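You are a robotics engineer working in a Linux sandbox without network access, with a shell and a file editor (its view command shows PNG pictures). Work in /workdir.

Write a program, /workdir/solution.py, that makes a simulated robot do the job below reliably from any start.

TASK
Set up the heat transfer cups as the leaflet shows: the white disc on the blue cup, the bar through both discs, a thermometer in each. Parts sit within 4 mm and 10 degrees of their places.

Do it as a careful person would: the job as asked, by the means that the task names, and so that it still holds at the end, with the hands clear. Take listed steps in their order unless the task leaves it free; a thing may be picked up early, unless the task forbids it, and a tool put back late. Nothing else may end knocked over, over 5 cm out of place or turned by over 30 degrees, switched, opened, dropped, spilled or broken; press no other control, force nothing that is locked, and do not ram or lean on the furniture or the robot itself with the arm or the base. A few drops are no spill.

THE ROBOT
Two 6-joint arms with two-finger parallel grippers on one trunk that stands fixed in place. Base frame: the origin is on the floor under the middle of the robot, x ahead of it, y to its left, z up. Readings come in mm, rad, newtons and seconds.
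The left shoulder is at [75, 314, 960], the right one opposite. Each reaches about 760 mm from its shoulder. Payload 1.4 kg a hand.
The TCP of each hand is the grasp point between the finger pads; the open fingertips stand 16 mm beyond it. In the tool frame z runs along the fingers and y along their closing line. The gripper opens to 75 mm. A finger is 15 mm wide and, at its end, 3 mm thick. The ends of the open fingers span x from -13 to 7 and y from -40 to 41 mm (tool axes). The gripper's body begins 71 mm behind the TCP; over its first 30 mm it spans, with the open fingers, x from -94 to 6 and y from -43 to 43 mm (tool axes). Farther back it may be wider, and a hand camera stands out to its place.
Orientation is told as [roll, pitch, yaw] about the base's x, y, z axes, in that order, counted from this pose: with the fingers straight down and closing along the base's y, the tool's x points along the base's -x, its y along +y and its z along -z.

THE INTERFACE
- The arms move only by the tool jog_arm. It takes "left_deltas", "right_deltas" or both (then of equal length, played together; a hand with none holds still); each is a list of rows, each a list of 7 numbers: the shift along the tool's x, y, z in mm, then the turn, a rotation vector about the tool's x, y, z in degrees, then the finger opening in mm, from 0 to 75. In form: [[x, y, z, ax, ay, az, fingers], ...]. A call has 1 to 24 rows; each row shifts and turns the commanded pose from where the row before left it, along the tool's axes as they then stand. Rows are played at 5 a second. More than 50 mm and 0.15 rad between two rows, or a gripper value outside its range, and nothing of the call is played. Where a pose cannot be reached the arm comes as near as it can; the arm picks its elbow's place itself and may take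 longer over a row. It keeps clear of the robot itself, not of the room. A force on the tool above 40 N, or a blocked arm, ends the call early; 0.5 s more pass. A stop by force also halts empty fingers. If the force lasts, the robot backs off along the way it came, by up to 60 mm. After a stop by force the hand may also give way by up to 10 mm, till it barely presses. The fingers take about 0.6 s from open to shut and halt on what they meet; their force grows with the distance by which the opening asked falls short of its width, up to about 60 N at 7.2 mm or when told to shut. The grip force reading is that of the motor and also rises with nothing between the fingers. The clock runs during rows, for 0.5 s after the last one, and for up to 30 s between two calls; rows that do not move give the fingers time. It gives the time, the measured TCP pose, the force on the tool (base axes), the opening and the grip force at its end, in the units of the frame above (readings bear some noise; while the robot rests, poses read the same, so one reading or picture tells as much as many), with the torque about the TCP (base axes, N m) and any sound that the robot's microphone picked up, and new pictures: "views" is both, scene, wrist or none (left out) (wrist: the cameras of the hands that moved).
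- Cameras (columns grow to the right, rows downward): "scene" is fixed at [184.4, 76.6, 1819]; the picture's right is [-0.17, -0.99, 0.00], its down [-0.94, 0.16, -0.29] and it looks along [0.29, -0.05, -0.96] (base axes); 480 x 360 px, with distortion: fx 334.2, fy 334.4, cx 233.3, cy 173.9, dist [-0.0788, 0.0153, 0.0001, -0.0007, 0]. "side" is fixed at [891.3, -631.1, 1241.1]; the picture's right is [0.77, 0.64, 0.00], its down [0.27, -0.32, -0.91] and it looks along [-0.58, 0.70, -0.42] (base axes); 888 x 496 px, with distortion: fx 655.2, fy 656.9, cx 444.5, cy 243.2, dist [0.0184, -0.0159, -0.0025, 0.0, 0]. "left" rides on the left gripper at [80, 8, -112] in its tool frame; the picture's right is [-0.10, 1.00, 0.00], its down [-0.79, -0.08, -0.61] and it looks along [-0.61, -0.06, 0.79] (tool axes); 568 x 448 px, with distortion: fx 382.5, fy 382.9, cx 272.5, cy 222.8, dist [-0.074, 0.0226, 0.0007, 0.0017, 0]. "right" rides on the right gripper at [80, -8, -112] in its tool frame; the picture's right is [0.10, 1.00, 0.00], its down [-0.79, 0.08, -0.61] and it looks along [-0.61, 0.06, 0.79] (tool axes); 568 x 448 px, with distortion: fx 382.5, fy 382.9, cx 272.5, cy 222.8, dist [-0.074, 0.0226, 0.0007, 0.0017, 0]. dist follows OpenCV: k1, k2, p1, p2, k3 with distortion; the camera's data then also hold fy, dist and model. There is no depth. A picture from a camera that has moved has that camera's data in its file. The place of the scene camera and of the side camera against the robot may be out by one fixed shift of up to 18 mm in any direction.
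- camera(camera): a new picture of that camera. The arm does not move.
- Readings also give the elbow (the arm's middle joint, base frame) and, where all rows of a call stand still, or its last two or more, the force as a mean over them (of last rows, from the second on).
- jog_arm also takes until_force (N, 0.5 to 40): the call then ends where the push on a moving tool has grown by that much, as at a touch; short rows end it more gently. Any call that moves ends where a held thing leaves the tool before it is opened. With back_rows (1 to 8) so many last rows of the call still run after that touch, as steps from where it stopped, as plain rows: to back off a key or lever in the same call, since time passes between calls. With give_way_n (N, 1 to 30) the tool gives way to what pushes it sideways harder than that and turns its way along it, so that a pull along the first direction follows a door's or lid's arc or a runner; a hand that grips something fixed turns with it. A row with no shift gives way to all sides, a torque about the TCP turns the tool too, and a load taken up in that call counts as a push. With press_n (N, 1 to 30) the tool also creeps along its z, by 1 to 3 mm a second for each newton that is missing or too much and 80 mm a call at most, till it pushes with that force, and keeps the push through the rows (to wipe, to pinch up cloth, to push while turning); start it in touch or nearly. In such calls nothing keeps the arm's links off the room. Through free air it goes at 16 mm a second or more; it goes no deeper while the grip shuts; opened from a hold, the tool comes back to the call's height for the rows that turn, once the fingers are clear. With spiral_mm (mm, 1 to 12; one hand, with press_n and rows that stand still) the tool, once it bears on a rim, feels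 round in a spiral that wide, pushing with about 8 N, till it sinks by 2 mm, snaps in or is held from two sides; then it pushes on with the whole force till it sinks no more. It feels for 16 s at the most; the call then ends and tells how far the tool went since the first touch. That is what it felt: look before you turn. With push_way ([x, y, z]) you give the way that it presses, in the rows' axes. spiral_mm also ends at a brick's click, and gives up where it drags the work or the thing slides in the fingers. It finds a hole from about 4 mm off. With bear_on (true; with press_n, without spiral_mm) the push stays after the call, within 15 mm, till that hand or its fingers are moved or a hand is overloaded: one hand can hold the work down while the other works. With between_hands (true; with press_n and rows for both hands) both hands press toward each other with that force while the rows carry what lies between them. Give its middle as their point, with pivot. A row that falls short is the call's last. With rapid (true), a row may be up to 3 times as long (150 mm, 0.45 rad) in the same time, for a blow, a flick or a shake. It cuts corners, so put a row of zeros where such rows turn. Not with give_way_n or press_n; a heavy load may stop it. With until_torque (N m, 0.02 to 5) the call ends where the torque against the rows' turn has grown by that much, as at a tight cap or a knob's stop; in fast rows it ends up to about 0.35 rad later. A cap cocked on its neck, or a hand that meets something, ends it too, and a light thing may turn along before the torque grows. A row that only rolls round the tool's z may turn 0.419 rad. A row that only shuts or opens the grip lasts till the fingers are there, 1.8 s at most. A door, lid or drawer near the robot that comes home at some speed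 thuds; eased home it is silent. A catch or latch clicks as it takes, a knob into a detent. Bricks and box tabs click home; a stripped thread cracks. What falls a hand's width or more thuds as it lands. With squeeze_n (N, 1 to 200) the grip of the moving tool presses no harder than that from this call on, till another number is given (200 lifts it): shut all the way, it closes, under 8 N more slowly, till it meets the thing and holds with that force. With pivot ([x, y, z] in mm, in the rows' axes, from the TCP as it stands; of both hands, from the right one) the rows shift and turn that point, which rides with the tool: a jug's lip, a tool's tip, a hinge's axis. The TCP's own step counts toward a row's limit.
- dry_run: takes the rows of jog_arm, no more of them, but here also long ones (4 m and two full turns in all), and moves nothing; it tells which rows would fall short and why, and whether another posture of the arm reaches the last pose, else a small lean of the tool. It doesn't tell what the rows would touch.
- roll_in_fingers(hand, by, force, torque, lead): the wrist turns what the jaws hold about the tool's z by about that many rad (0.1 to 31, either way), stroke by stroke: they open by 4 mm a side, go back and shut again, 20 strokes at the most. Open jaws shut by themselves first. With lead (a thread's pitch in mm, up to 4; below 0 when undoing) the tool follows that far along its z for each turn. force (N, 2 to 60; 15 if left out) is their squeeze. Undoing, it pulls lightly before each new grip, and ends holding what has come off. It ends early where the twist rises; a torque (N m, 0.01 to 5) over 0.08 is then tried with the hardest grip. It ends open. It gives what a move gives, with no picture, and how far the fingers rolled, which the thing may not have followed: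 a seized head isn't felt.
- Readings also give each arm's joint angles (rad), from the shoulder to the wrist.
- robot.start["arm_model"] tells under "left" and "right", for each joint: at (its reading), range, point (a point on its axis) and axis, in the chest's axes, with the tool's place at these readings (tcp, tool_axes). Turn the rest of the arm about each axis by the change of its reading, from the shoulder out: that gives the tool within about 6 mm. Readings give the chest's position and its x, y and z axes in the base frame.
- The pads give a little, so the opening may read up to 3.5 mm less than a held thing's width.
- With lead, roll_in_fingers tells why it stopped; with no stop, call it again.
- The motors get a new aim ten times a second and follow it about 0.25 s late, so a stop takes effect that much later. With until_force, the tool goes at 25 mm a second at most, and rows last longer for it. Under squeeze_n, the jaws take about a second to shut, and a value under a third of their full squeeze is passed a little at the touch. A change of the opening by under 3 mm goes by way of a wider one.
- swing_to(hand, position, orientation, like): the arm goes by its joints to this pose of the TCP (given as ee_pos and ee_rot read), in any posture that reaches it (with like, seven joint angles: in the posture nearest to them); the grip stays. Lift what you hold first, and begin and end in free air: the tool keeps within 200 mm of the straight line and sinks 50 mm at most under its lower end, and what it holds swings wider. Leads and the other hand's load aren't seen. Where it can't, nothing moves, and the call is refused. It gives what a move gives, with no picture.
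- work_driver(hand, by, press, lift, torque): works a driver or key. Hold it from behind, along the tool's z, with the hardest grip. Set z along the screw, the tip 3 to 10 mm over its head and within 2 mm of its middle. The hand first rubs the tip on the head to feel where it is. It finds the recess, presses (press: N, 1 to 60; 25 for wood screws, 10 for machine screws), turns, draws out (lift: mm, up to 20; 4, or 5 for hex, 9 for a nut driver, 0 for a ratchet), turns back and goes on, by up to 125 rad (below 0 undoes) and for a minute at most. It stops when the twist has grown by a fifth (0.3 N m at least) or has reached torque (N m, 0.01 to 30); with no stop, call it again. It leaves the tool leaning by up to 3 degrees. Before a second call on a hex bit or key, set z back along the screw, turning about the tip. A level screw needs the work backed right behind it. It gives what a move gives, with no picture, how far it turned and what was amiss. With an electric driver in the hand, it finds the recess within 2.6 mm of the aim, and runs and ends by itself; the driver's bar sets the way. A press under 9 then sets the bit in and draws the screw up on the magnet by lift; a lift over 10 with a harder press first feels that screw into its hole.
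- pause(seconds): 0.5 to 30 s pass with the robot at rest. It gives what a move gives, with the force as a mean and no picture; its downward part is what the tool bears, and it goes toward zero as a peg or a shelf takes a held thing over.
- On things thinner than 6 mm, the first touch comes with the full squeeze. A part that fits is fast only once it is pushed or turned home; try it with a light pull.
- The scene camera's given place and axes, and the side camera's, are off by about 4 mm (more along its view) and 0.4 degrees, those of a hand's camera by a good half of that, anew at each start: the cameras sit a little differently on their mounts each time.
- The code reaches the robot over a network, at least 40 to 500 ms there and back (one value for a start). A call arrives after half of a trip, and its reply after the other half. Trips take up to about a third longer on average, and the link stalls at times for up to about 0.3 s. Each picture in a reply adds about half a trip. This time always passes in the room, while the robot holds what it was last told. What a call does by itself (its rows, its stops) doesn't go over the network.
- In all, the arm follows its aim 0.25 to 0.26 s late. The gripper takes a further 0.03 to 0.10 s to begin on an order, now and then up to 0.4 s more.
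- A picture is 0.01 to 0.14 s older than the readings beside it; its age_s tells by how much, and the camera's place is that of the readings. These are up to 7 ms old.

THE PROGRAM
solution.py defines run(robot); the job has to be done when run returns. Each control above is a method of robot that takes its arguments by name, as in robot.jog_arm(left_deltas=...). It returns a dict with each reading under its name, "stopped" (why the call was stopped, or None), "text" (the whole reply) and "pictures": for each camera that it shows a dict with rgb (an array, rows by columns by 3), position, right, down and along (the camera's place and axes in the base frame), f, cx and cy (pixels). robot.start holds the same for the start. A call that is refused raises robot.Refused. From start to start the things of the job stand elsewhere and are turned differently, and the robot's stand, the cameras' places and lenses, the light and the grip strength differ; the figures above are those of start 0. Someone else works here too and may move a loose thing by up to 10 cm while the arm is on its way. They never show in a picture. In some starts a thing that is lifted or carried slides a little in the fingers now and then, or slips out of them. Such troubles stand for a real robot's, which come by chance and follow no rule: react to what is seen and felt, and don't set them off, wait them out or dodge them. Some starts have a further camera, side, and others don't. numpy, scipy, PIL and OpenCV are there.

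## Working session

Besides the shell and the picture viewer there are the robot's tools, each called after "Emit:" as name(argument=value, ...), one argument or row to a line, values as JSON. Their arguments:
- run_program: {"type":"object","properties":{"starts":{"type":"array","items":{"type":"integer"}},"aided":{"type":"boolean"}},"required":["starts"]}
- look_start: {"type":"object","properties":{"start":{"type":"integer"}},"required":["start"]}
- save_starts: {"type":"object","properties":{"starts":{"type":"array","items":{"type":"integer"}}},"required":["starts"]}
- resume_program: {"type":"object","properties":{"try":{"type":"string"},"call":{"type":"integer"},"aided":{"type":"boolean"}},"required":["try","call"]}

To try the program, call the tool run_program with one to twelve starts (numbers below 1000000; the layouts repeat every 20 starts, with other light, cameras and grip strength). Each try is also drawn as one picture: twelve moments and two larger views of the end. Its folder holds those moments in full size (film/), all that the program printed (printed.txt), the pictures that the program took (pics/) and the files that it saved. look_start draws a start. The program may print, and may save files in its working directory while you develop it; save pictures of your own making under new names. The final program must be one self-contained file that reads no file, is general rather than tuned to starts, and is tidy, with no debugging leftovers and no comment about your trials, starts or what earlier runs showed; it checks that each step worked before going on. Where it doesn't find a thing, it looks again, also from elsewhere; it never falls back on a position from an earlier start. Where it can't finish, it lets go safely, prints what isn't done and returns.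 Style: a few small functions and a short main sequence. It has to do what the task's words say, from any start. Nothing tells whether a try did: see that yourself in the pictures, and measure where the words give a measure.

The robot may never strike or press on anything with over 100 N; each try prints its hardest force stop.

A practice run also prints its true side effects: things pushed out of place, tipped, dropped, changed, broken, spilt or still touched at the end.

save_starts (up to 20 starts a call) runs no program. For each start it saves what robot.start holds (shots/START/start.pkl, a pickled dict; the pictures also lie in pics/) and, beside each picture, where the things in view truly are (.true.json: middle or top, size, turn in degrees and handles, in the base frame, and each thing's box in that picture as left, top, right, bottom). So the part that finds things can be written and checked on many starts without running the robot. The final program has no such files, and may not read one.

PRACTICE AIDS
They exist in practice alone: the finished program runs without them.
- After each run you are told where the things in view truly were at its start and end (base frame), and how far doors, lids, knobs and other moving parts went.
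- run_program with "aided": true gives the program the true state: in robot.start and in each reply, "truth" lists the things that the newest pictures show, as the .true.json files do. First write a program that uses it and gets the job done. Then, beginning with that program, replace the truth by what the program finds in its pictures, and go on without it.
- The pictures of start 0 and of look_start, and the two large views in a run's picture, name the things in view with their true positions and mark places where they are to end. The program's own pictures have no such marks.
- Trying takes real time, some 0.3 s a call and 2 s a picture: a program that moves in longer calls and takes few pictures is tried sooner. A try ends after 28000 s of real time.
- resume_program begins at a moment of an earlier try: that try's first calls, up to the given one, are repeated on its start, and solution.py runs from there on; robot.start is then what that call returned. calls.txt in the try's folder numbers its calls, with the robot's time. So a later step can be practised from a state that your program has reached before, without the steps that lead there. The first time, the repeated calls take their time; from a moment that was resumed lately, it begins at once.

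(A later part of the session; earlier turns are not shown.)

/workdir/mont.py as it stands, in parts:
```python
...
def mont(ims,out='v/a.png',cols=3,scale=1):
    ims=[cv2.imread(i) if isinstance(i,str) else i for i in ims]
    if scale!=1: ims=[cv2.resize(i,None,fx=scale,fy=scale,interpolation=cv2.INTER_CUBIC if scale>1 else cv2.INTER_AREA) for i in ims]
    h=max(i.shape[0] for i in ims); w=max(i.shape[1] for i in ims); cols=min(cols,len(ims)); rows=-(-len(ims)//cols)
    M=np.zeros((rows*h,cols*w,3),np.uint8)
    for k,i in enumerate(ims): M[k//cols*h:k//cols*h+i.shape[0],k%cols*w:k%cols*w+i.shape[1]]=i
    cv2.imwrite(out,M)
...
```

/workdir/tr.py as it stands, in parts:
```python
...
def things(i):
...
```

```bash
cd /workdir; cat src/d_vision.py src/e_world.py
```

```text
def solids_of(parts):
    return np.array([convex(part.corners) for part in parts if part.corners is not None])


def moved_solids(frame, solids):
    return solids @ inv(frame)


FINGER = np.array([(x, y, z) for x, ys, z in ((9, (-1, 4), 17), (-9, (-1, 4), 17), (11, (-1, 27), -56), (11, (-1, 27), -71),
                                              (-94, (-1, 12), -56), (-94, (-1, 12), -71)) for y in ys], float)
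FINGER_SOLIDS = [convex(FINGER * (1, sign, 1)) for sign in (1, -1)]
PALM_SOLIDS = solids_of([Box((-96, -52, -101), (12, 52, -58)), Tube((-44, 0, -200), (-44, 0, -100), 34)])


def hand_solids(opening):
    fingers = [moved_solids(pose(place=sign * opening / 2 * Y), solid) for sign, solid in zip((1, -1), FINGER_SOLIDS)]
    return np.concatenate([fingers, PALM_SOLIDS])


def hidden(points, eye, solids):
    """Which points lie in or behind one of the solids, seen from the eye."""
    start = solids[..., :3] @ eye + solids[..., 3] + 0.6
    slope = np.einsum("sfk,nk->nsf", solids[..., :3], points - eye)
    cross = -start / np.where(np.abs(slope) < 1e-9, 1e-9, slope)
    enter = np.where(slope < 0, cross, 0).max(2).clip(0)
    leave = np.where(slope >= 0, cross, 1).min(2).clip(None, 1)
    return (enter < leave).any(1)


# ---------------------------------------------------------------- pictures

PAD = 200


class Picture:
    """One camera picture with its lens and its brightness and colour gradients."""

    def __init__(self, data):
        self.rgb = np.asarray(data["rgb"], np.float32)
        self.size = np.array(self.rgb.shape[1::-1])
        self.focal = np.array([data["f"], data.get("fy", data["f"])])
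        self.centre = np.array([data["cx"], data["cy"]])
        self.dist = np.array(data.get("dist", np.zeros(5)))
        smooth = cv2.GaussianBlur(self.rgb, (0, 0), 0.9)
        tone = smooth / np.median(smooth, axis=(0, 1)) * np.median(smooth)
        layers = smooth.mean(2), 0.6 * (tone[..., 0] - tone[..., 2])
        self.slopes = np.dstack([cv2.Sobel(a, cv2.CV_32F, 1 - k, k) / 8 for a in layers for k in (0, 1)])
        self.noise = 0.6 + 1.5 * np.median(np.linalg.norm(self.slopes, axis=2))
        self.covered = np.zeros(self.size[::-1], bool)
        self.maps = {}

    def project(self, points):
        """Pixels of points given in the camera's frame."""
        x, y = np.moveaxis(np.clip(points[..., :2] / np.maximum(points[..., 2:], 1), -1.3, 1.3), -1, 0)
        k1, k2, p1, p2, k3 = self.dist
        r2 = x * x + y * y
        gain = 1 + r2 * (k1 + r2 * (k2 + r2 * k3)) + 2 * p1 * y + 2 * p2 * x
        return np.stack([x * gain + p2 * r2, y * gain + p1 * r2], -1) * self.focal + self.centre

    def inside(self, pixels, border=3):
        return ((pixels > border) & (pixels < self.size - 1 - border)).all(-1)

    def outline(self, edges, relative):
        """Pixels and inward normals of model edges for a pose in the camera's frame."""
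        points = apply(relative, edges[:, :3])
        pixels = self.project(points)
        along, inward = (self.project(points + 0.1 * edges[:, k:k + 3] @ relative[:3, :3].T) - pixels for k in (3, 6))
        normals = unit(along[:, ::-1] * (1, -1))
        return pixels, normals * np.sign((normals * inward).sum(1, keepdims=True) + 1e-12)

    def cover(self, solids):
        """Notes the pixels that are filled by these solids, given in the camera's frame."""
        rows, columns = np.mgrid[2:self.size[1]:4, 2:self.size[0]:4]
        rays = (np.c_[columns.ravel(), rows.ravel()] - self.centre) / self.focal
        rays *= 1 - self.dist[0] * (rays ** 2).sum(1, keepdims=True)
        mask = hidden(1000 * np.c_[rays, np.ones(len(rays))], np.zeros(3), solids).reshape(rows.shape)
        self.covered = cv2.resize(mask.astype(np.uint8), tuple(self.size), interpolation=cv2.INTER_NEAREST) > 0

    def response(self, slopes, normals, looks):
        """Edge strength across the normals, and its merit from 0 to 1."""
        across = slopes[..., ::2] * normals[..., :1] + slopes[..., 1::2] * normals[..., 1:]
        power, signed = slopes[..., ::2] ** 2 + slopes[..., 1::2] ** 2, looks.any(-1)
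        strength = np.where(signed, (across * looks).sum(-1), np.linalg.norm(across, axis=-1))
        power = np.where(signed, (power * looks ** 2).sum(-1), power.sum(-1))
        return strength, (strength.clip(0) ** 2 / (power + 1e-6)) ** 3 * power / (power + self.noise ** 2)

    def trace(self, pixels, normals, looks, reach):
        """For each point, the offset along its normal to the likeliest edge, and that edge's merit."""
        steps = np.arange(-reach - 0.5, reach + 0.6, 0.5)
        spots = pixels[:, None] + steps[:, None] * normals[:, None]
        tangents = normals[:, None, ::-1] * (1, -1)
        slopes = sum(cv2.remap(self.slopes, (spots + t * tangents).astype(np.float32), None, cv2.INTER_CUBIC)
                     for t in (-1.5, 0, 1.5)) / 3
        strength, merit = self.response(slopes, normals[:, None], looks[:, None])
        before, here, after = strength[:, :-2], strength[:, 1:-1], strength[:, 2:]
        offsets = steps[1:-1] + (0.25 * (before - after) / np.minimum(before - 2 * here + after, -1e-6)).clip(-0.5, 0.5)
        merit = np.where((here >= before) & (here > after), merit[:, 1:-1], 0)
        liking = merit * np.abs(here) ** 0.3 * np.exp(-(steps[1:-1] / reach) ** 2)
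        best = np.arange(len(pixels)), liking.argmax(1)
        return offsets[best], merit[best]

    def merit_map(self, look, sector):
        """Half-size map of nearby edges with this look and direction, with a wide neutral border."""
        if (look, sector) not in self.maps:
            normal = np.array([np.cos(sector * np.pi / 8), np.sin(sector * np.pi / 8)], np.float32)
            merit = self.response(self.slopes[::2, ::2], normal, np.array(look, np.float32))[1]
            merit = cv2.GaussianBlur(cv2.dilate(merit, np.ones((2, 2))), (0, 0), 0.9)
            merit -= 0.7 * cv2.blur(merit, (15, 15))
            merit[self.covered[::2, ::2]] = 0.15
            self.maps[look, sector] = np.pad(merit, PAD, constant_values=0.15)
        return self.maps[look, sector]

    def shift_scores(self, pixels, normals, looks, reach):
        """The outline's mean merit for every shift of up to twice reach pixels, in steps of two."""
        sectors = np.round(np.arctan2(normals[:, 1], normals[:, 0]) * 8 / np.pi).astype(int) % 16
        cells = np.clip(np.round(pixels / 2 + 0.5), reach - PAD, self.size // 2 + PAD - reach - 1).astype(int) + PAD
        return sum(self.merit_map(tuple(look), sector)[y - reach:y + reach + 1, x - reach:x + reach + 1]
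                   for (x, y), sector, look in zip(cells, sectors, looks)) / len(cells)


# ---------------------------------------------------------------- the estimate

class Frame:
    """A pose relative to a parent frame; its six unknown corrections are part of one Kalman state."""

    def __init__(self, world, parent, local, sigma, kind=None):
        self.parent, self.local, self.kind = parent, local, kind
        self.span = slice(len(world.cov), len(world.cov) + 6)
        world.cov = np.pad(world.cov, (0, 6))
        world.frames.append(self)
        world.loosen(self, sigma)

    def pose(self, state=None):
        local = self.local if state is None else twisted(self.local, state[self.span])
        return local if self.parent is None else self.parent.pose(state) @ local

    def twists(self, state):
        """How the frame's base-frame twist depends on the state."""
        out = np.zeros((6, len(state))) if self.parent is None else self.parent.twists(state)
        out[:, self.span] = adjoint(self.pose(state))
        return out

    def correct(self, state):
        self.local = twisted(self.local, state[self.span])

    def solids(self):
        return moved_solids(self.pose(), SOLIDS[self.kind])


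class Hand(Frame):
    """A hand, whose corrections are offsets of its arm's joint readings."""

    def __init__(self, world, side, sigma):
        super().__init__(world, None, None, sigma)
        self.side, self.joints, self.offsets, self.opening = side, np.zeros(6), np.zeros(6), 75.0

    def angles(self, state=None):
        return self.joints + self.offsets + (0 if state is None else state[self.span])

    def pose(self, state=None):
        return forward(self.side, self.angles(state))

    def twists(self, state):
        out = np.zeros((6, len(state)))
        out[:, self.span] = joint_twists(self.side, self.angles(state))
        return out

    def correct(self, state):
        self.offsets = self.offsets + state[self.span]

    def solids(self):
        return moved_solids(self.pose(), hand_solids(self.opening))


SOLIDS = {kind: solids_of(parts) for kind, parts in SHAPES.items()}


class Match:
    """A thing's edges fitted to a picture, starting from a guess of the state."""

    def __init__(self, world, picture, thing, state):
        self.world, self.picture, self.thing, self.state = world, picture, thing, state
        self.quality, self.count, self.surprise = 0.0, 0, 0.0
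        self.relate()

    def relate(self):
        place, camera = self.thing.pose(self.state), self.picture.camera
        self.relative = inv(camera.pose(self.state)) @ place
        self.link = adjoint(inv(place)) @ (self.thing.twists(self.state) - camera.twists(self.state))

    def visible_edges(self, spacing=4.0, past_hand=False):
        eye, place = inv(self.relative)[:3, 3], self.thing.pose()
        step = spacing * np.linalg.norm(eye) / self.picture.focal[0]
        edges = np.vstack([rows for part in SHAPES[self.thing.kind] for rows in part.edges(eye, step)])
        hand = self.picture.camera.parent
        solids = [moved_solids(inv(place), other.solids()) for other in self.world.solid_frames() if other is not hand]
        if hand is not None and not past_hand:
            solids.append(moved_solids(inv(self.picture.camera.local @ self.relative), hand_solids(hand.opening)))
        return edges[~hidden(edges[:, :3], eye, np.concatenate(solids))]

    def sensitivity(self, edges, pixels, normals):
        """Pixels moved along the normals for each part of a twist of the thing."""
        moves = [self.picture.project(apply(self.relative, edges[:, :3] + 0.1 * axis)) - pixels for axis in (X, Y, Z)]
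        rates = 10 * np.stack([(move * normals).sum(1) for move in moves], 1)
        return np.hstack([rates, np.cross(edges[:, :3], rates)])

    def solve(self, rates, offsets, weights, scale):
        """One robust Gauss-Newton step against the prior."""
        cross = self.world.cov @ self.link.T
        prior, wanted, misses = self.link @ cross, offsets + rates @ self.link @ self.state, offsets
        for _ in range(4):
            weighted = rates.T * weights / (1 + (misses / scale) ** 2) ** 2
            self.information = weighted @ rates
            pull = np.linalg.solve(np.eye(6) + self.information @ prior, weighted @ wanted)
            misses = wanted - rates @ prior @ pull
        self.state, self.surprise = cross @ pull, pull @ prior @ pull
        self.relate()

    def refine(self, reaches=(5, 4, 3, 2, 2)):
        for reach in reaches:
            edges = self.visible_edges()
            pixels, normals = self.picture.outline(edges, self.relative)
            edges, pixels, normals = (a[self.picture.inside(pixels)] for a in (edges, pixels, normals))
            self.quality, self.count = 0.0, len(edges)
            if self.count < 12:
                break
            offsets, merit = self.picture.trace(pixels, normals, edges[:, 9:], reach)
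            self.quality = np.mean(merit / (1 + (offsets / 1.2) ** 4))
            self.debug = edges, pixels, normals, offsets, merit
            self.solve(self.sensitivity(edges, pixels, normals), offsets, merit / PIXEL_NOISE ** 2, 0.6 * reach)
        return self

    def guesses(self, rng):
        """The best few fits among poses drawn from the prior and shifted over the picture."""
        edges = self.visible_edges(6.0, past_hand=True)
        edges = edges[::len(edges) // 100 + 1]
        if len(edges) < 8:
            return []
        prior = self.link @ self.world.cov @ self.link.T
        draws = rng.multivariate_normal(np.zeros(6), prior, 40, method="eigh") * np.r_[0, np.full(39, 1.3)][:, None]
        outlines = [self.picture.outline(edges, twisted(self.relative, draw)) for draw in draws]
        middles = np.array([pixels.mean(0) for pixels, _ in outlines])
        scatter = np.cov((middles - middles[0]).T) + 4 * np.eye(2)
        reach = int(np.clip(1.5 * np.sqrt(scatter.diagonal().max()), 4, PAD / 2 - 1))
        grid = 2.0 * np.moveaxis(np.mgrid[-reach:reach + 1, -reach:reach + 1][::-1], 0, -1)
        penalty = 0.01 * ((grid @ inv(scatter)) * grid).sum(-1)
        scores = np.array([self.picture.shift_scores(pixels - middle + middles[0], normals, edges[:, 9:], reach)
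                           for (pixels, normals), middle in zip(outlines, middles)]) - penalty
        found = []
        for _ in range(4):
            best, row, column = np.unravel_index(scores.argmax(), scores.shape)
            scores[:, max(row - 2, 0):row + 3, max(column - 2, 0):column + 3] = -1
            target = outlines[best][0] - middles[best] + middles[0] + grid[row, column]
            guess = Match(self.world, self.picture, self.thing, self.state)
            for _ in range(2):
                pixels, normals = self.picture.outline(edges, guess.relative)
                guess.solve(guess.sensitivity(edges, pixels, normals), ((target - pixels) * normals).sum(1), 0.3, 1e4)
            found.append(guess.refine())
        return found

    def worth(self):
        return self.quality * self.count / (self.count + 15) - 0.004 * self.surprise


PIXEL_NOISE = 0.8


class World:
    """Where hands, cameras and things are, with one covariance for all of them."""

    def __init__(self):
        self.frames, self.cov = [], np.zeros((0, 0))
        self.rng = np.random.default_rng(0)

    def solid_frames(self):
        return [frame for frame in self.frames if frame.kind or isinstance(frame, Hand)]

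    def loosen(self, frame, sigma):
        self.cov[frame.span, frame.span] += np.diag(np.square(sigma))

    def settle(self, frame, parent, place, sigma):
        """Gives a frame a new parent and pose and forgets what was known of it."""
        frame.parent, frame.local = parent, place if parent is None else inv(parent.pose()) @ place
        self.cov[frame.span], self.cov[:, frame.span] = 0, 0
        self.loosen(frame, sigma)

    def search(self, picture, thing):
        start = Match(self, picture, thing, np.zeros(len(self.cov)))
        return max(start.guesses(self.rng) + [start.refine()], key=Match.worth)

    def accept(self, match):
        cross = self.cov @ match.link.T
        gain = np.linalg.solve(np.eye(6) + match.information @ match.link @ cross, match.information)
        self.cov = self.cov - cross @ gain @ cross.T
        self.cov = (self.cov + self.cov.T) / 2
        for frame in self.frames:
            frame.correct(match.state)
```

```bash
cd /workdir; cat src/f_survey.py; cat t4.py; cat tr.py; cat dbg.py; cat mont.py; cat ex.py; cat dat.py
```

```text
# ---------------------------------------------------------------- finding things by colour

def ring(radius, height, count=12):
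    return radius * circle(Z, count + 0.5, 2 * np.pi) + height * Z


def patch(xs, ys, height):
    return np.array([(x, y, height) for x in xs for y in ys], float)


def border(half_x, half_y, height):
    return np.vstack([patch(np.linspace(-0.8, 0.8, 5) * half_x, (-half_y, half_y), height),
                      patch((-half_x, half_x), np.linspace(-0.7, 0.7, 4) * half_y, height)])


def leaflet_face(xs, shares):
    return np.array([(x, -96 + 190 * share, 265 * share) for x in xs for share in shares])


# Ranges of log brightness and of log red over blue, both against the table top.
TONES = {"table": (-0.4, 0.18, -0.12, 0.15), "wood": (-0.45, 0.5, 0.6, 1.3), "white": (0.3, 2, -0.15, 0.3),
         "black": (-5, -0.85, -0.35, 0.3), "blue": (-1.2, 0.2, -4, -0.45), "rim": (0.1, 1, -0.35, -0.02),
         "pale": (0.15, 2, -0.02, 0.3), "shade": (-1.6, -0.3, -0.4, 0.3), "dim": (-1.6, 0, -0.6, 0.3),
         "well": (-0.7, 0.1, 0.6, 1.4)}
# For each kind: the turn after which it looks the same again, and groups of points with their tone.
COLOURS = {
    "leaflet": (2 * np.pi, [(leaflet_face(np.linspace(-195, 195, 9), (0.03, 0.45, 0.85)), "white"),
                            (leaflet_face((-203, 203), np.linspace(0.1, 0.95, 6)), "white"),
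                            (patch(np.linspace(-200, 200, 9), [-112], 0), "table"),
                            (leaflet_face((-226, 226), np.linspace(0.05, 0.6, 5)), "table")]),
    "holder": (np.pi, [(border(102, 40, 25), "wood"), (patch((-65, -55, -45, 45, 55, 65), (-10, 10), 20), "well"),
                       (border(124, 62, 10), "table")]),
    "stand": (np.pi, [(border(56, 22, 30), "wood"), (patch((-22, -11, 0, 11, 22), (-5, 5), 125), "white"),
                      (border(76, 42, 15), "table")]),
    "block": (np.pi, [(border(22, 49, 45), "wood"), (patch([0], (-12, 0, 12), 45), "wood"), (border(46, 73, 25), "table")]),
    "blue cup": (0, [(ring(23, 70), "blue"), (ring(19, 25), "blue"), (ring(8, 75), "dim"), (ring(46, 40), "table")]),
    "white disc": (0, [(ring(22, 20), "white"), (ring(40, 15), "table")]),
    "black disc": (0, [(ring(22, 20), "black"), (ring(8, 20), "black"), (ring(42, 15), "table")]),
    "sleeve": (0, [(ring(27.5, 60), "rim"), (ring(15, 60), "shade"), (ring(48, 35), "table")]),
    "white cup": (0, [(ring(22.5, 75), "pale"), (ring(9, 75), "dim"), (ring(46, 40), "table")]),
}
CELL = 2.5
AREA = np.arange(40, 1100, CELL), np.arange(-800, 850, CELL)


class Plan:
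    """A picture seen as maps of the table top, one for each height and tone."""

    def __init__(self, picture):
        self.picture, self.layers, self.maps = picture, {}, {}
        rgb = np.log(cv2.GaussianBlur(picture.rgb, (0, 0), 0.5) + 6)
        self.tones = np.dstack([rgb.mean(2), rgb[..., 0] - rgb[..., 2]])
        self.tones[picture.covered] = np.nan
        middle = self.layer(0)[110:250, 200:480].reshape(-1, 2)
        counts, *bins = np.histogram2d(*middle[np.isfinite(middle[:, 0])].T, (np.arange(4, 5.6, 0.04), np.arange(-0.5, 0.5, 0.02)))
        peak = np.unravel_index(cv2.GaussianBlur(counts, (0, 0), 1.5).argmax(), counts.shape)
        self.table = np.array([edges[i:i + 2].mean() for edges, i in zip(bins, peak)])

    def layer(self, height):
        if height not in self.layers:
            grid = np.stack(np.broadcast_arrays(AREA[0][:, None], AREA[1], TABLE + height), -1)
            pixels = self.picture.project(apply(inv(self.picture.camera.pose()), grid)).astype(np.float32)
            self.layers[height] = cv2.remap(self.tones, pixels, None, cv2.INTER_LINEAR, borderValue=(np.nan,) * 4)
        return self.layers[height]

    def tone_map(self, tone, height):
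        if (tone, height) not in self.maps:
            values, (low, high) = self.layer(height) - self.table, np.reshape(TONES[tone], (2, 2)).T
            outside = np.maximum(np.maximum(low - values, values - high), 0) / (0.12, 0.08)
            fit = np.nan_to_num(np.exp(-(outside ** 2).sum(2)), nan=0.4).astype(np.float32)
            self.maps[tone, height] = np.pad(fit, 120, constant_values=0.4)
        return self.maps[tone, height]

    def scores(self, groups, turn):
        rows, columns, total = len(AREA[0]), len(AREA[1]), 1.0
        for points, tone in groups:
            cells = np.round(points @ turn.T / (CELL, CELL, 5)).astype(int) + (120, 120, 0)
            fit = sum(self.tone_map(tone, 5 * z)[x:x + rows, y:y + columns] for x, y, z in cells) / len(cells)
            total = total * (0.1 + 0.9 * fit)
        return total ** (1 / len(groups))

    def candidates(self, kind, count=5):
        """The best places for a kind of thing, as (score, pose)."""
        period, groups = COLOURS[kind]
        yaws = np.arange(0, period or 0.01, 6 * DEG)
        best, which = 0.0, 0
        for i, yaw in enumerate(yaws):
            score = self.scores(groups, about(Z, yaw))
            best, which = np.maximum(best, score), np.where(score > best, i, which)
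        found = []
        for _ in range(count):
            x, y = np.unravel_index(best.argmax(), best.shape)
            found.append((best[x, y], upright(AREA[0][x], AREA[1][y], TABLE, yaws[which[x, y]])))
            best[max(x - 18, 0):x + 19, max(y - 18, 0):y + 19] = 0
        return found
from dbg import *
import tr,sys
for i in map(int,sys.argv[1:]):
    p=pickle.load(open(f'shots/{i}/start.pkl','rb'))['pictures']['scene']; w=World(); pic=Picture(p); pic.camera=Frame(w,None,ortho(campose(p)),spread(10,.4))
    t0=time.time(); pl=Plan(pic); T=tr.things(i%20); s=f'{i} '
    for k in COLOURS:
        c=pl.candidates(k); tt=[true_pose(t) for t in T if KIND.get(t['name'])==k]
        hit=[min([np.linalg.norm((P-t)[:2,3]) for t in tt]+[999])<35 for _,P in c]
        if k=='leaflet': s+=f'leaf {c[0][0]:.2f} {c[0][1][:2,3].round(0)} {yaw_of(c[0][1])/DEG:.0f}'; continue
        s+=f' | {k[:2]+k[-3:-2]} '+','.join(f'{sc:.2f}'[1:] for (sc,_),h in zip(c,hit) if h)+'/'+f'{max(sc for (sc,_),h in zip(c,hit) if not h):.2f}'[1:]
    print(s,f'{time.time()-t0:.0f}s')
import json,pickle,glob,numpy as np
def things(i):
    seen={}
    for f in sorted(glob.glob(f'shots/{i}/pics/*.true.json')):
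        for t in json.load(open(f))['things']:
            seen[(t['name'],tuple(t['centre']))]=t
    out=list(seen.values()); names=[t['name'] for t in out]
    if 'bar stand' not in names:
        b=out[names.index('small wrapped bar')]; out.append({**b,'name':'bar stand','foot_top_z':[740,770]})
    if 'drilled block' not in names:
        a,b=[t for t in out if t['name']=='short thermometer']; out.append({**a,'name':'drilled block','centre':list((np.array(a['centre'])+b['centre'])/2-[2,0,0]),'foot_top_z':[740,785]})
    return out
import pickle,json,glob,time
from core import *
from mont import mont
np.set_printoptions(precision=2,suppress=True,linewidth=170)
KIND={'weighted cup holder':'holder','small sleeve':'sleeve','small white cup':'white cup','small blue cup':'blue cup','small white disc':'white disc','small black disc':'black disc','small wrapped bar':'bar','short thermometer':'thermometer','bar stand':'stand','drilled block':'block','heat transfer leaflet':'leaflet'}
def true_pose(t): return upright(t['centre'][0],t['centre'][1],t['foot_top_z'][0],t['yaw']*DEG)
def campose(p): return pose(np.array([p['right'],p['down'],p['along']]).T,p['position'])
def ortho(T):
    u,_,v=np.linalg.svd(T[:3,:3]); return pose(u@v,T[:3,3])
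def draw(pic,matches,s=2,mask=False):
    im=cv2.resize(pic.rgb[...,::-1].astype(np.uint8),None,fx=s,fy=s,interpolation=cv2.INTER_CUBIC)
    if mask:
        c,_=cv2.findContours(cv2.resize(pic.covered.astype(np.uint8),None,fx=s,fy=s),cv2.RETR_LIST,cv2.CHAIN_APPROX_NONE); cv2.drawContours(im,c,-1,(255,255,0),1)
    for m in matches:
        if not hasattr(m,'debug'): continue
        e,px,n,o,me=m.debug
        for p,oo,mm in zip(px,o,me):
            cv2.circle(im,tuple(np.round((p+.5)*s-.5).astype(int)),1 if s>1 else 0,(0,255,0) if mm>.4 and abs(oo)<1.2 else (0,0,255),-1)
    return im
import sys,cv2,numpy as np
def mont(ims,out='v/a.png',cols=3,scale=1):
    ims=[cv2.imread(i) if isinstance(i,str) else i for i in ims]
    if scale!=1: ims=[cv2.resize(i,None,fx=scale,fy=scale,interpolation=cv2.INTER_CUBIC if scale>1 else cv2.INTER_AREA) for i in ims]
    h=max(i.shape[0] for i in ims); w=max(i.shape[1] for i in ims); cols=min(cols,len(ims)); rows=-(-len(ims)//cols)
    M=np.zeros((rows*h,cols*w,3),np.uint8)
    for k,i in enumerate(ims): M[k//cols*h:k//cols*h+i.shape[0],k%cols*w:k%cols*w+i.shape[1]]=i
    cv2.imwrite(out,M)
if __name__=='__main__': mont(sys.argv[3:],cols=int(sys.argv[1]),scale=float(sys.argv[2]))
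import numpy as np, pickle, os, sys, time
from kin import *
np.set_printoptions(precision=2,suppress=True,linewidth=170)
class Ex:
    def __init__(s,robot):
        s.r=robot; s.last=robot.start; s.log=[]
        s.cmd={h:s.meas(h) for h in('left','right')}; s.op={'left':75,'right':75}
        s.log.append(('start',robot.start,None))
    def meas(s,h): return pose(rpy(s.last[h+'_ee_rot']),s.last[h+'_ee_pos'])
    def go(s,h,G,op=None,step=40,tag='',**kw):
        if op is not None: s.op[h]=op
        A=s.cmd[h]; w=rv(A[:3,:3].T@G[:3,:3]); d=G[:3,3]-A[:3,3]
        n=int(max(1,np.ceil(np.linalg.norm(d)/step),np.ceil(np.linalg.norm(w)/.12)))
        rows=[]
        for i in range(n):
            R=A[:3,:3]@rot(w*i/n); rows.append([*map(float,R.T@d/n),*map(float,np.degrees(w/n)),s.op[h]])
        for i in range(0,n,24):
            s.last=s.r.jog_arm(**{h+'_deltas':rows[i:i+24]},**kw)
        s.cmd[h]=G.copy(); M=s.meas(h)
        s.log.append((tag,s.last,{k:v.copy() for k,v in s.cmd.items()}))
        print(tag,h,'t',s.last['time'],'cmd',G[:3,3],'err',M[:3,3]-G[:3,3],np.degrees(rv(M[:3,:3]@G[:3,:3].T)),'F',s.last[h+'_contact_force'],s.last[h+'_opening'],s.last['stopped'] or '')
    def pic(s,c,tag=''):
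        r=s.r.camera(camera=c); s.log.append((tag,r,{k:v.copy() for k,v in s.cmd.items()})); return r
    def save(s): pickle.dump(s.log,open('log.pkl','wb'))
def view(P,yaw,pitch,tool=(25,0,70)):
    R=aim(np.radians(yaw),np.radians(pitch)); return pose(R,np.array(P)-R@np.array(tool))
def jgo(s,h,qs,op=None,tag='',quiet=False,**kw):
    if op is not None: s.op[h]=op
    rows=[];A=s.cmd[h]
    for q in qs:
        G=fk(h,q); D=np.linalg.inv(A)@G; rows.append([*map(float,D[:3,3]),*map(float,np.degrees(rv(D[:3,:3]))),s.op[h]]); A=G
    for i in range(0,len(rows),24): s.last=s.r.jog_arm(**{h+'_deltas':rows[i:i+24]},**kw)
    s.cmd[h]=A; s.log.append((tag,s.last,{k:v.copy() for k,v in s.cmd.items()}))
    if 'short' in s.last['text'] or s.last['stopped']: print('!!',s.last['stopped'],[l for l in s.last['text'].split('\n') if 'short' in l])
def jto(s,h,G,**kw):
    q0=ik(h,s.cmd[h]); q1=ik(h,G) if G.ndim==2 else G
    assert np.all(q1>LIM[:,0]+.02) and np.all(q1<LIM[:,1]-.02),q1
    n=int(np.ceil(np.abs(q1-q0).sum()/.12))+1
    s.jgo(h,[q0+(q1-q0)*(i+1)/n for i in range(n)]+[q1]*5,**kw)
Ex.jgo=jgo;Ex.jto=jto
from ex import *
from mont import mont
def pics(run):
    L=pickle.load(open(f'runs/{run}/log.pkl','rb')); out=[];last=None
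    for t,r,c in L[1:]:
        if 'time' in r: last=r
        for k,p in r['pictures'].items(): out.append((t,k,p,last))
    return out
```

View /workdir/start0/pics/000_side.png

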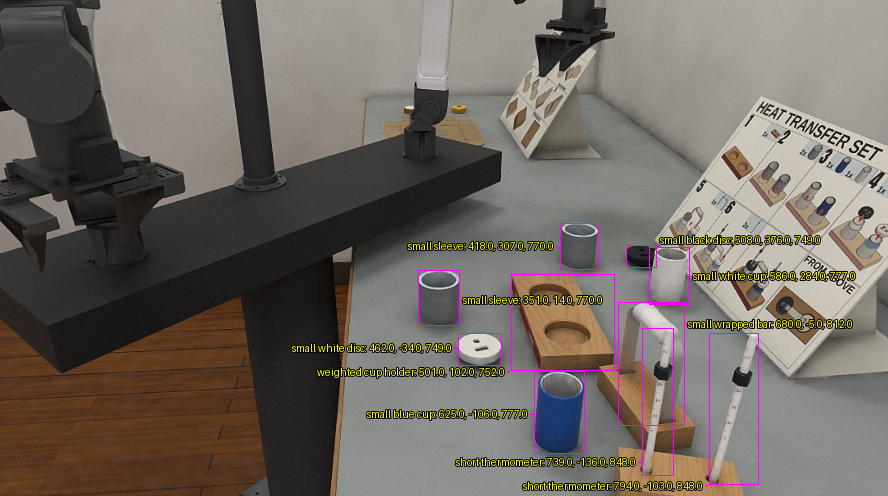

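```bash
cd /workdir; python -c "
from mont import mont
mont([f'shots/{i}/pics/000_scene.png' for i in range(20)],cols=4,scale=1)
"; ls shots/0/pics; ls runs; python - <<'E'
import tr
for i in range(20):
    T=tr.things(i)
    ab={'weighted cup holder':'H','small sleeve':'s','small white cup':'cw','small blue cup':'cb','small white disc':'dw','small black disc':'dk','small wrapped bar':'bar','short thermometer':'t','heat transfer leaflet':'L','drilled block':'blk'}
    print(i,' '.join(f"{ab[t['name']]}({t['centre'][0]:.0f},{t['centre'][1]:.0f}"+(f",{t['yaw']:.0f}" if ab[t['name']] in('H','dw','dk','bar','L','blk') else '')+")" for t in sorted([t for t in T if t['name'] in ab and t['name']!='short thermometer'],key=lambda t:ab[t['name']])))
E
```

```text
000_left.json
000_left.png
000_left.true.json
000_right.json
000_right.png
000_right.true.json
000_scene.json
000_scene.png
000_scene.true.json
000_side.json
000_side.png
000_side.true.json
002_start5
003_start17
004_start18
005_start38
006_start58
0 H(501,102,-46) bar(680,-5,-37) blk(764,-120,-61) cb(625,-106) cw(586,284) dk(508,376,-45) dw(462,-34,-31) s(351,14) s(418,307)
1 H(501,122,-40) bar(697,39,-45) blk(674,-90,-75) cb(394,-79) cw(392,301) dk(233,233,115) dw(742,-260,29) s(311,111) s(390,471)
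2 H(537,86,33) bar(564,-111,-110) blk(504,-252,-100) cb(596,-362) cw(474,272) dk(565,308,145) dw(447,-345,89) s(319,239) s(388,465)
3 H(428,-7,145) bar(537,-223,-102) blk(427,-366,-74) cb(437,-170) cw(529,163) dk(617,-14,68) dw(663,-373,-152) s(430,213) s(505,326)
4 H(372,24,-147) bar(564,-244,-72) blk(569,-367,-81) cb(424,-163) cw(242,213) dk(478,212,-2) dw(319,-247,-112) s(572,45) s(486,326)
5 H(457,64,80) bar(634,-153,-81) blk(461,-275,-85) cb(591,119) cw(433,389) dk(491,293,68) dw(511,-182,-6) s(596,270) s(532,400)
6 H(339,27,-15) bar(542,-117,-119) blk(478,-268,-94) cb(605,-249) cw(482,300) dk(360,180,156) dw(397,-137,-68) s(568,88) s(463,387)
7 H(456,-38,152) bar(599,-229,-80) blk(534,-349,-93) cb(363,-344) cw(552,240) dk(398,121,-5) dw(733,-327,-106) s(587,114) s(397,297)
8 H(485,343,-90) bar(483,-76,-75) blk(582,-286,-74) cb(574,-129) cw(498,77) dk(308,123,178) dw(590,-395,-130) s(231,246) s(369,309)
9 H(463,60,137) bar(640,-49,-73) blk(521,-285,-68) cb(681,82) cw(484,367) dk(638,340,-127) dw(507,-111,-117) s(661,233) s(502,232)
10 H(484,12,-24) bar(535,-168,-105) blk(571,-401,-100) cb(534,-554) cw(547,183) dk(725,191,-113) dw(391,-306,-1) s(346,-143) s(418,242)
11 H(433,61,90) bar(564,-112,-79) blk(526,-286,-111) cb(351,-121) cw(575,217) dk(575,329,74) dw(381,-229,-86) s(442,254) s(361,483)
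12 H(387,42,85) bar(505,-121,-91) blk(512,-264,-81) cb(604,-119) cw(507,111) dk(478,297,-65) dw(295,-182,174) s(328,318) s(597,399)
13 H(518,82,-95) bar(500,-126,-99) blk(531,-291,-122) cb(390,-228) cw(626,95) dk(571,363,20) dw(365,129,167) s(496,264) s(364,314)
14 H(392,119,22) L(696,76,-88) bar(518,-68,-107) blk(513,-248,-120) cb(396,-202) cw(434,367) dk(500,491,176) dw(323,-56,29) s(642,372) s(302,368)
15 H(515,154,124) bar(485,-108,-95) blk(573,-245,-124) cb(356,-345) cw(465,410) dk(608,458,-167) dw(326,-246,113) s(271,221) s(282,440)
16 H(333,-21,-176) bar(529,-267,-98) blk(549,-445,-103) cb(337,-270) cw(484,138) dk(611,263,90) dw(555,-60,141) s(386,-167) s(451,245)
17 H(350,44,-15) L(745,223,-90) bar(548,57,-78) blk(621,-203,-75) cb(557,239) cw(514,356) dk(486,541,143) dw(623,-83,-131) s(407,327) s(447,440)
18 H(372,40,-109) bar(548,-147,-81) blk(535,-311,-113) cb(354,-152) cw(375,219) dk(539,445,-106) dw(520,33,178) s(534,194) s(244,250)
19 H(421,-4,20) bar(483,-183,-55) blk(577,-341,-120) cb(603,-55) cw(635,252) dk(545,331,124) dw(318,-208,153) s(443,441) s(530,180)
```

View /workdir/v/a.png

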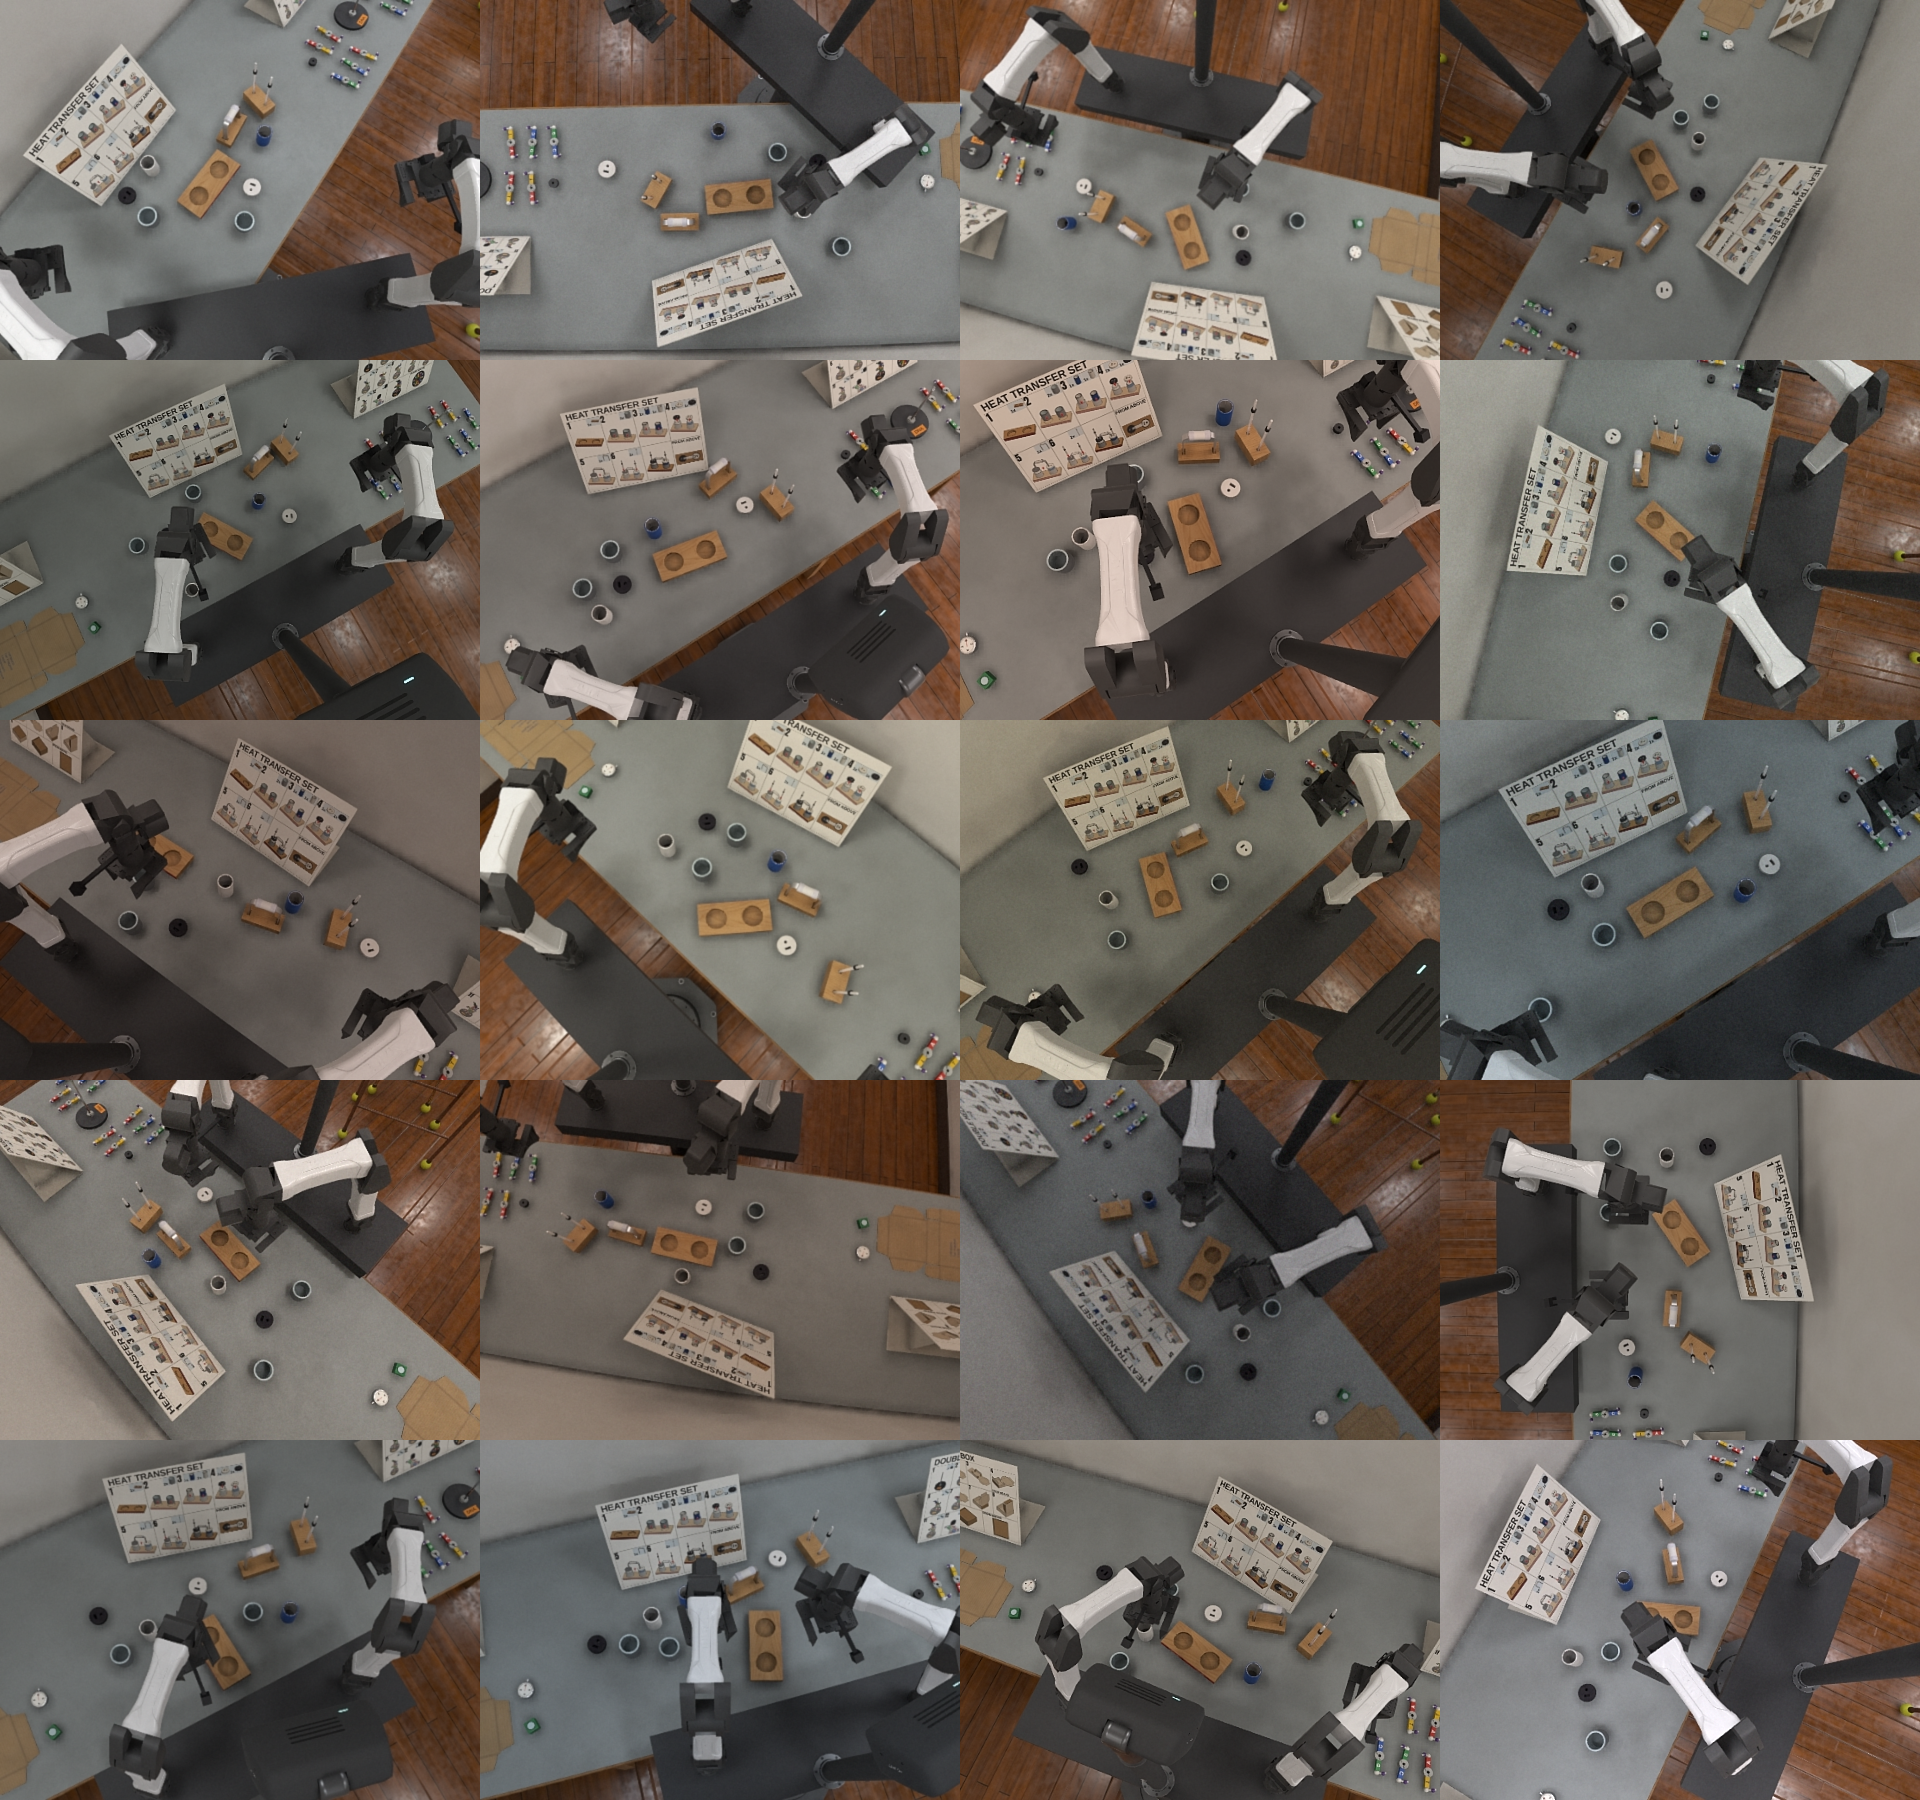

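```bash
cd /workdir; python - <<'E'
import re
s=open('src/c_parts.py').read()
print(open('plan1.py').read()[:1500])
E
cat solution.py; ls runs/005_start38; head -c 5000 runs/005_start38/printed.txt
```

```text
from ex import *
V=[('right',pose(aim(0,0),(250,-450,990)),''),
('left',view((520,33,759),-30,20,(15,0,170)),''),
('left',view((520,33,759),-30,16,(15,0,45)),'wdisc'),
('left',view((520,33,759),-55,30,(10,0,40)),'wdisc'),
('left',view((520,33,759),-30,20,(15,0,150)),''),
('left',view((375,219,800),-30,0,(20,0,110)),''),
('left',view((375,219,800),-30,0,(25,0,50)),'wcup'),
('left',view((375,219,790),-30,30,(15,0,70)),'wcup'),
('left',view((375,219,800),-30,0,(20,0,110)),''),
('left',view((534,194,790),-10,15,(15,0,110)),''),
('left',view((534,194,790),-10,15,(20,0,45)),'sleeve'),
('left',view((534,194,790),-10,15,(15,0,110)),''),
('left',view((539,445,759),10,15,(15,0,140)),''),
('left',view((539,445,759),10,15,(15,0,40)),'kdisc'),
('left',view((539,445,759),30,35,(10,0,40)),'kdisc'),
('left',view((539,445,759),10,15,(15,0,140)),'')]
rng=np.random.default_rng(1)
def holder(h,n):
    k=0
    while k<n:
        a=np.degrees(np.arctan2(40-BASE[h][1],312))
        G=view((372,40,764),a+rng.uniform(-80,80),rng.uniform(-5,40),(rng.uniform(0,30),rng.uniform(-20,20),rng.uniform(100,170)))
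        if ok(h,G) and G[2,3]>890 and (h=='left' or G[1,3]>-40): k+=1; V.append((h,G,'holder'))
holder('left',16)
V+=[('left',pose(aim(0,0),(250,450,990)),''),
('right',view((354,-152,800),20,0,(25,0,120)),''),
('right',view((354,-152,800),20,0,(25,0,50)),'bcup'),
('right',view((354,-152,800),20,0,(25,0,120)),'')]
holder('right',10)
V+=[('right',view((548,-147,830),20,30,(-10,0,130)),'bar'),
('right'
import sys,os
sys.path.insert(0,'/workdir')
from plan1 import *
def run(robot):
    e=Ex(robot)
    for h,G,t in V: e.jto(h,G,tag=t,views='wrist' if t else 'none')
    for op in(50,25,0):
        e.jgo('right',[ik('right',e.cmd['right'])]*5,op=op,tag='op',views='wrist'); e.pic('left','hand')
    e.pic('side','hand')
    e.save()
calls.txt
film
film.png
log.pkl
pics
printed.txt
solution.py
swing [-0.07 -0.37  1.7   2.82 -0.51 -2.94] 3.2
pause [-0.19 -0.37  0.89  0.64 -0.39 -0.65] 4.7
pause [-0.19 -0.37  0.84  0.64 -0.39 -0.65] 6.1
pause [-0.19 -0.37  0.84  0.64 -0.39 -0.65] 7.5
zero [-0.19 -0.37  0.84  0.64 -0.39 -0.65] 8.6
J 0 0.30>0.04 0.60>0.33 0.90>0.73 1.20>0.96 1.50>1.25 1.59>1.25 1.68>1.36 1.77>1.42 1.86>1.53 1.50>1.42 1.20>1.25 0.90>1.13 0.60>0.84 0.30>0.62 0.00>0.21 -0.09>0.16 -0.18>0.16 -0.27>0.04 -0.60>-0.36 0.00>-0.19
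all [-0.19 -0.25  0.44  0.13 -0.39 -0.25] 36.6
J 1 0.50>-0.25 1.00>-0.25 1.50>0.21 2.00>0.84 2.50>1.35 2.65>1.41 2.80>1.75 2.95>1.75 3.10>1.81 2.50>1.81 2.00>1.75 1.50>1.75 1.00>1.75 0.50>1.75 0.00>1.64 -0.15>1.64 -0.30>1.52 -0.45>1.24 -1.00>0.21 0.00>0.21
all [-0.19  0.21  0.21  0.13 -0.39 -0.25] 64.2
J 2 0.50>0.21 1.00>0.32 1.50>0.72 2.00>1.12 2.50>1.64 2.65>1.81 2.80>2.21 2.95>2.33 3.10>2.33 2.50>2.33 2.00>2.33 1.50>2.21 1.00>1.81 0.50>1.52 0.00>0.84 -0.15>0.61 -0.30>0.55 -0.45>0.21 -1.00>0.21 0.00>0.21
all [-0.07  0.21  0.21  0.13 -0.28 -0.25] 91.9
J 3 1.00>0.13 2.00>1.39 3.00>2.42 4.00>3.51 5.00>4.19 5.30>4.71 5.60>4.82 5.90>5.11 6.20>5.63 5.00>5.11 4.00>4.19 3.00>3.33 2.00>2.30 1.00>1.39 0.00>0.64 -0.30>0.30 -0.60>-0.10 -0.90>-0.39 -2.00>-1.36 0.00>-1.08
all [-0.07  0.15  0.15 -1.08 -0.28 -0.25] 119.5
J 4 1.00>0.18 2.00>1.10 3.00>2.02 4.00>3.10 5.00>4.08 5.30>4.42 5.60>4.71 5.90>4.99 6.20>5.40 5.00>5.28 4.00>4.88 3.00>3.68 2.00>2.59 1.00>1.61 0.00>0.58 -0.30>0.58 -0.60>0.12 -0.90>-0.28 -2.00>-1.31 0.00>-0.91
all [ 0.04  0.15  0.21 -0.16 -0.91 -0.25] 147.1
J 5 1.00>0.55 2.00>1.18 3.00>2.16 4.00>3.36 5.00>4.56 5.30>4.68 5.60>5.14 5.90>5.14 6.20>5.65 5.00>5.37 4.00>4.56 3.00>3.48 2.00>2.67 1.00>1.64 0.00>0.78 -0.30>0.15 -0.60>-0.02 -0.90>-0.13 -2.00>-1.45 0.00>-0.54
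all [ 0.04  0.03  0.15 -0.16 -0.39 -0.54] 174.7
```

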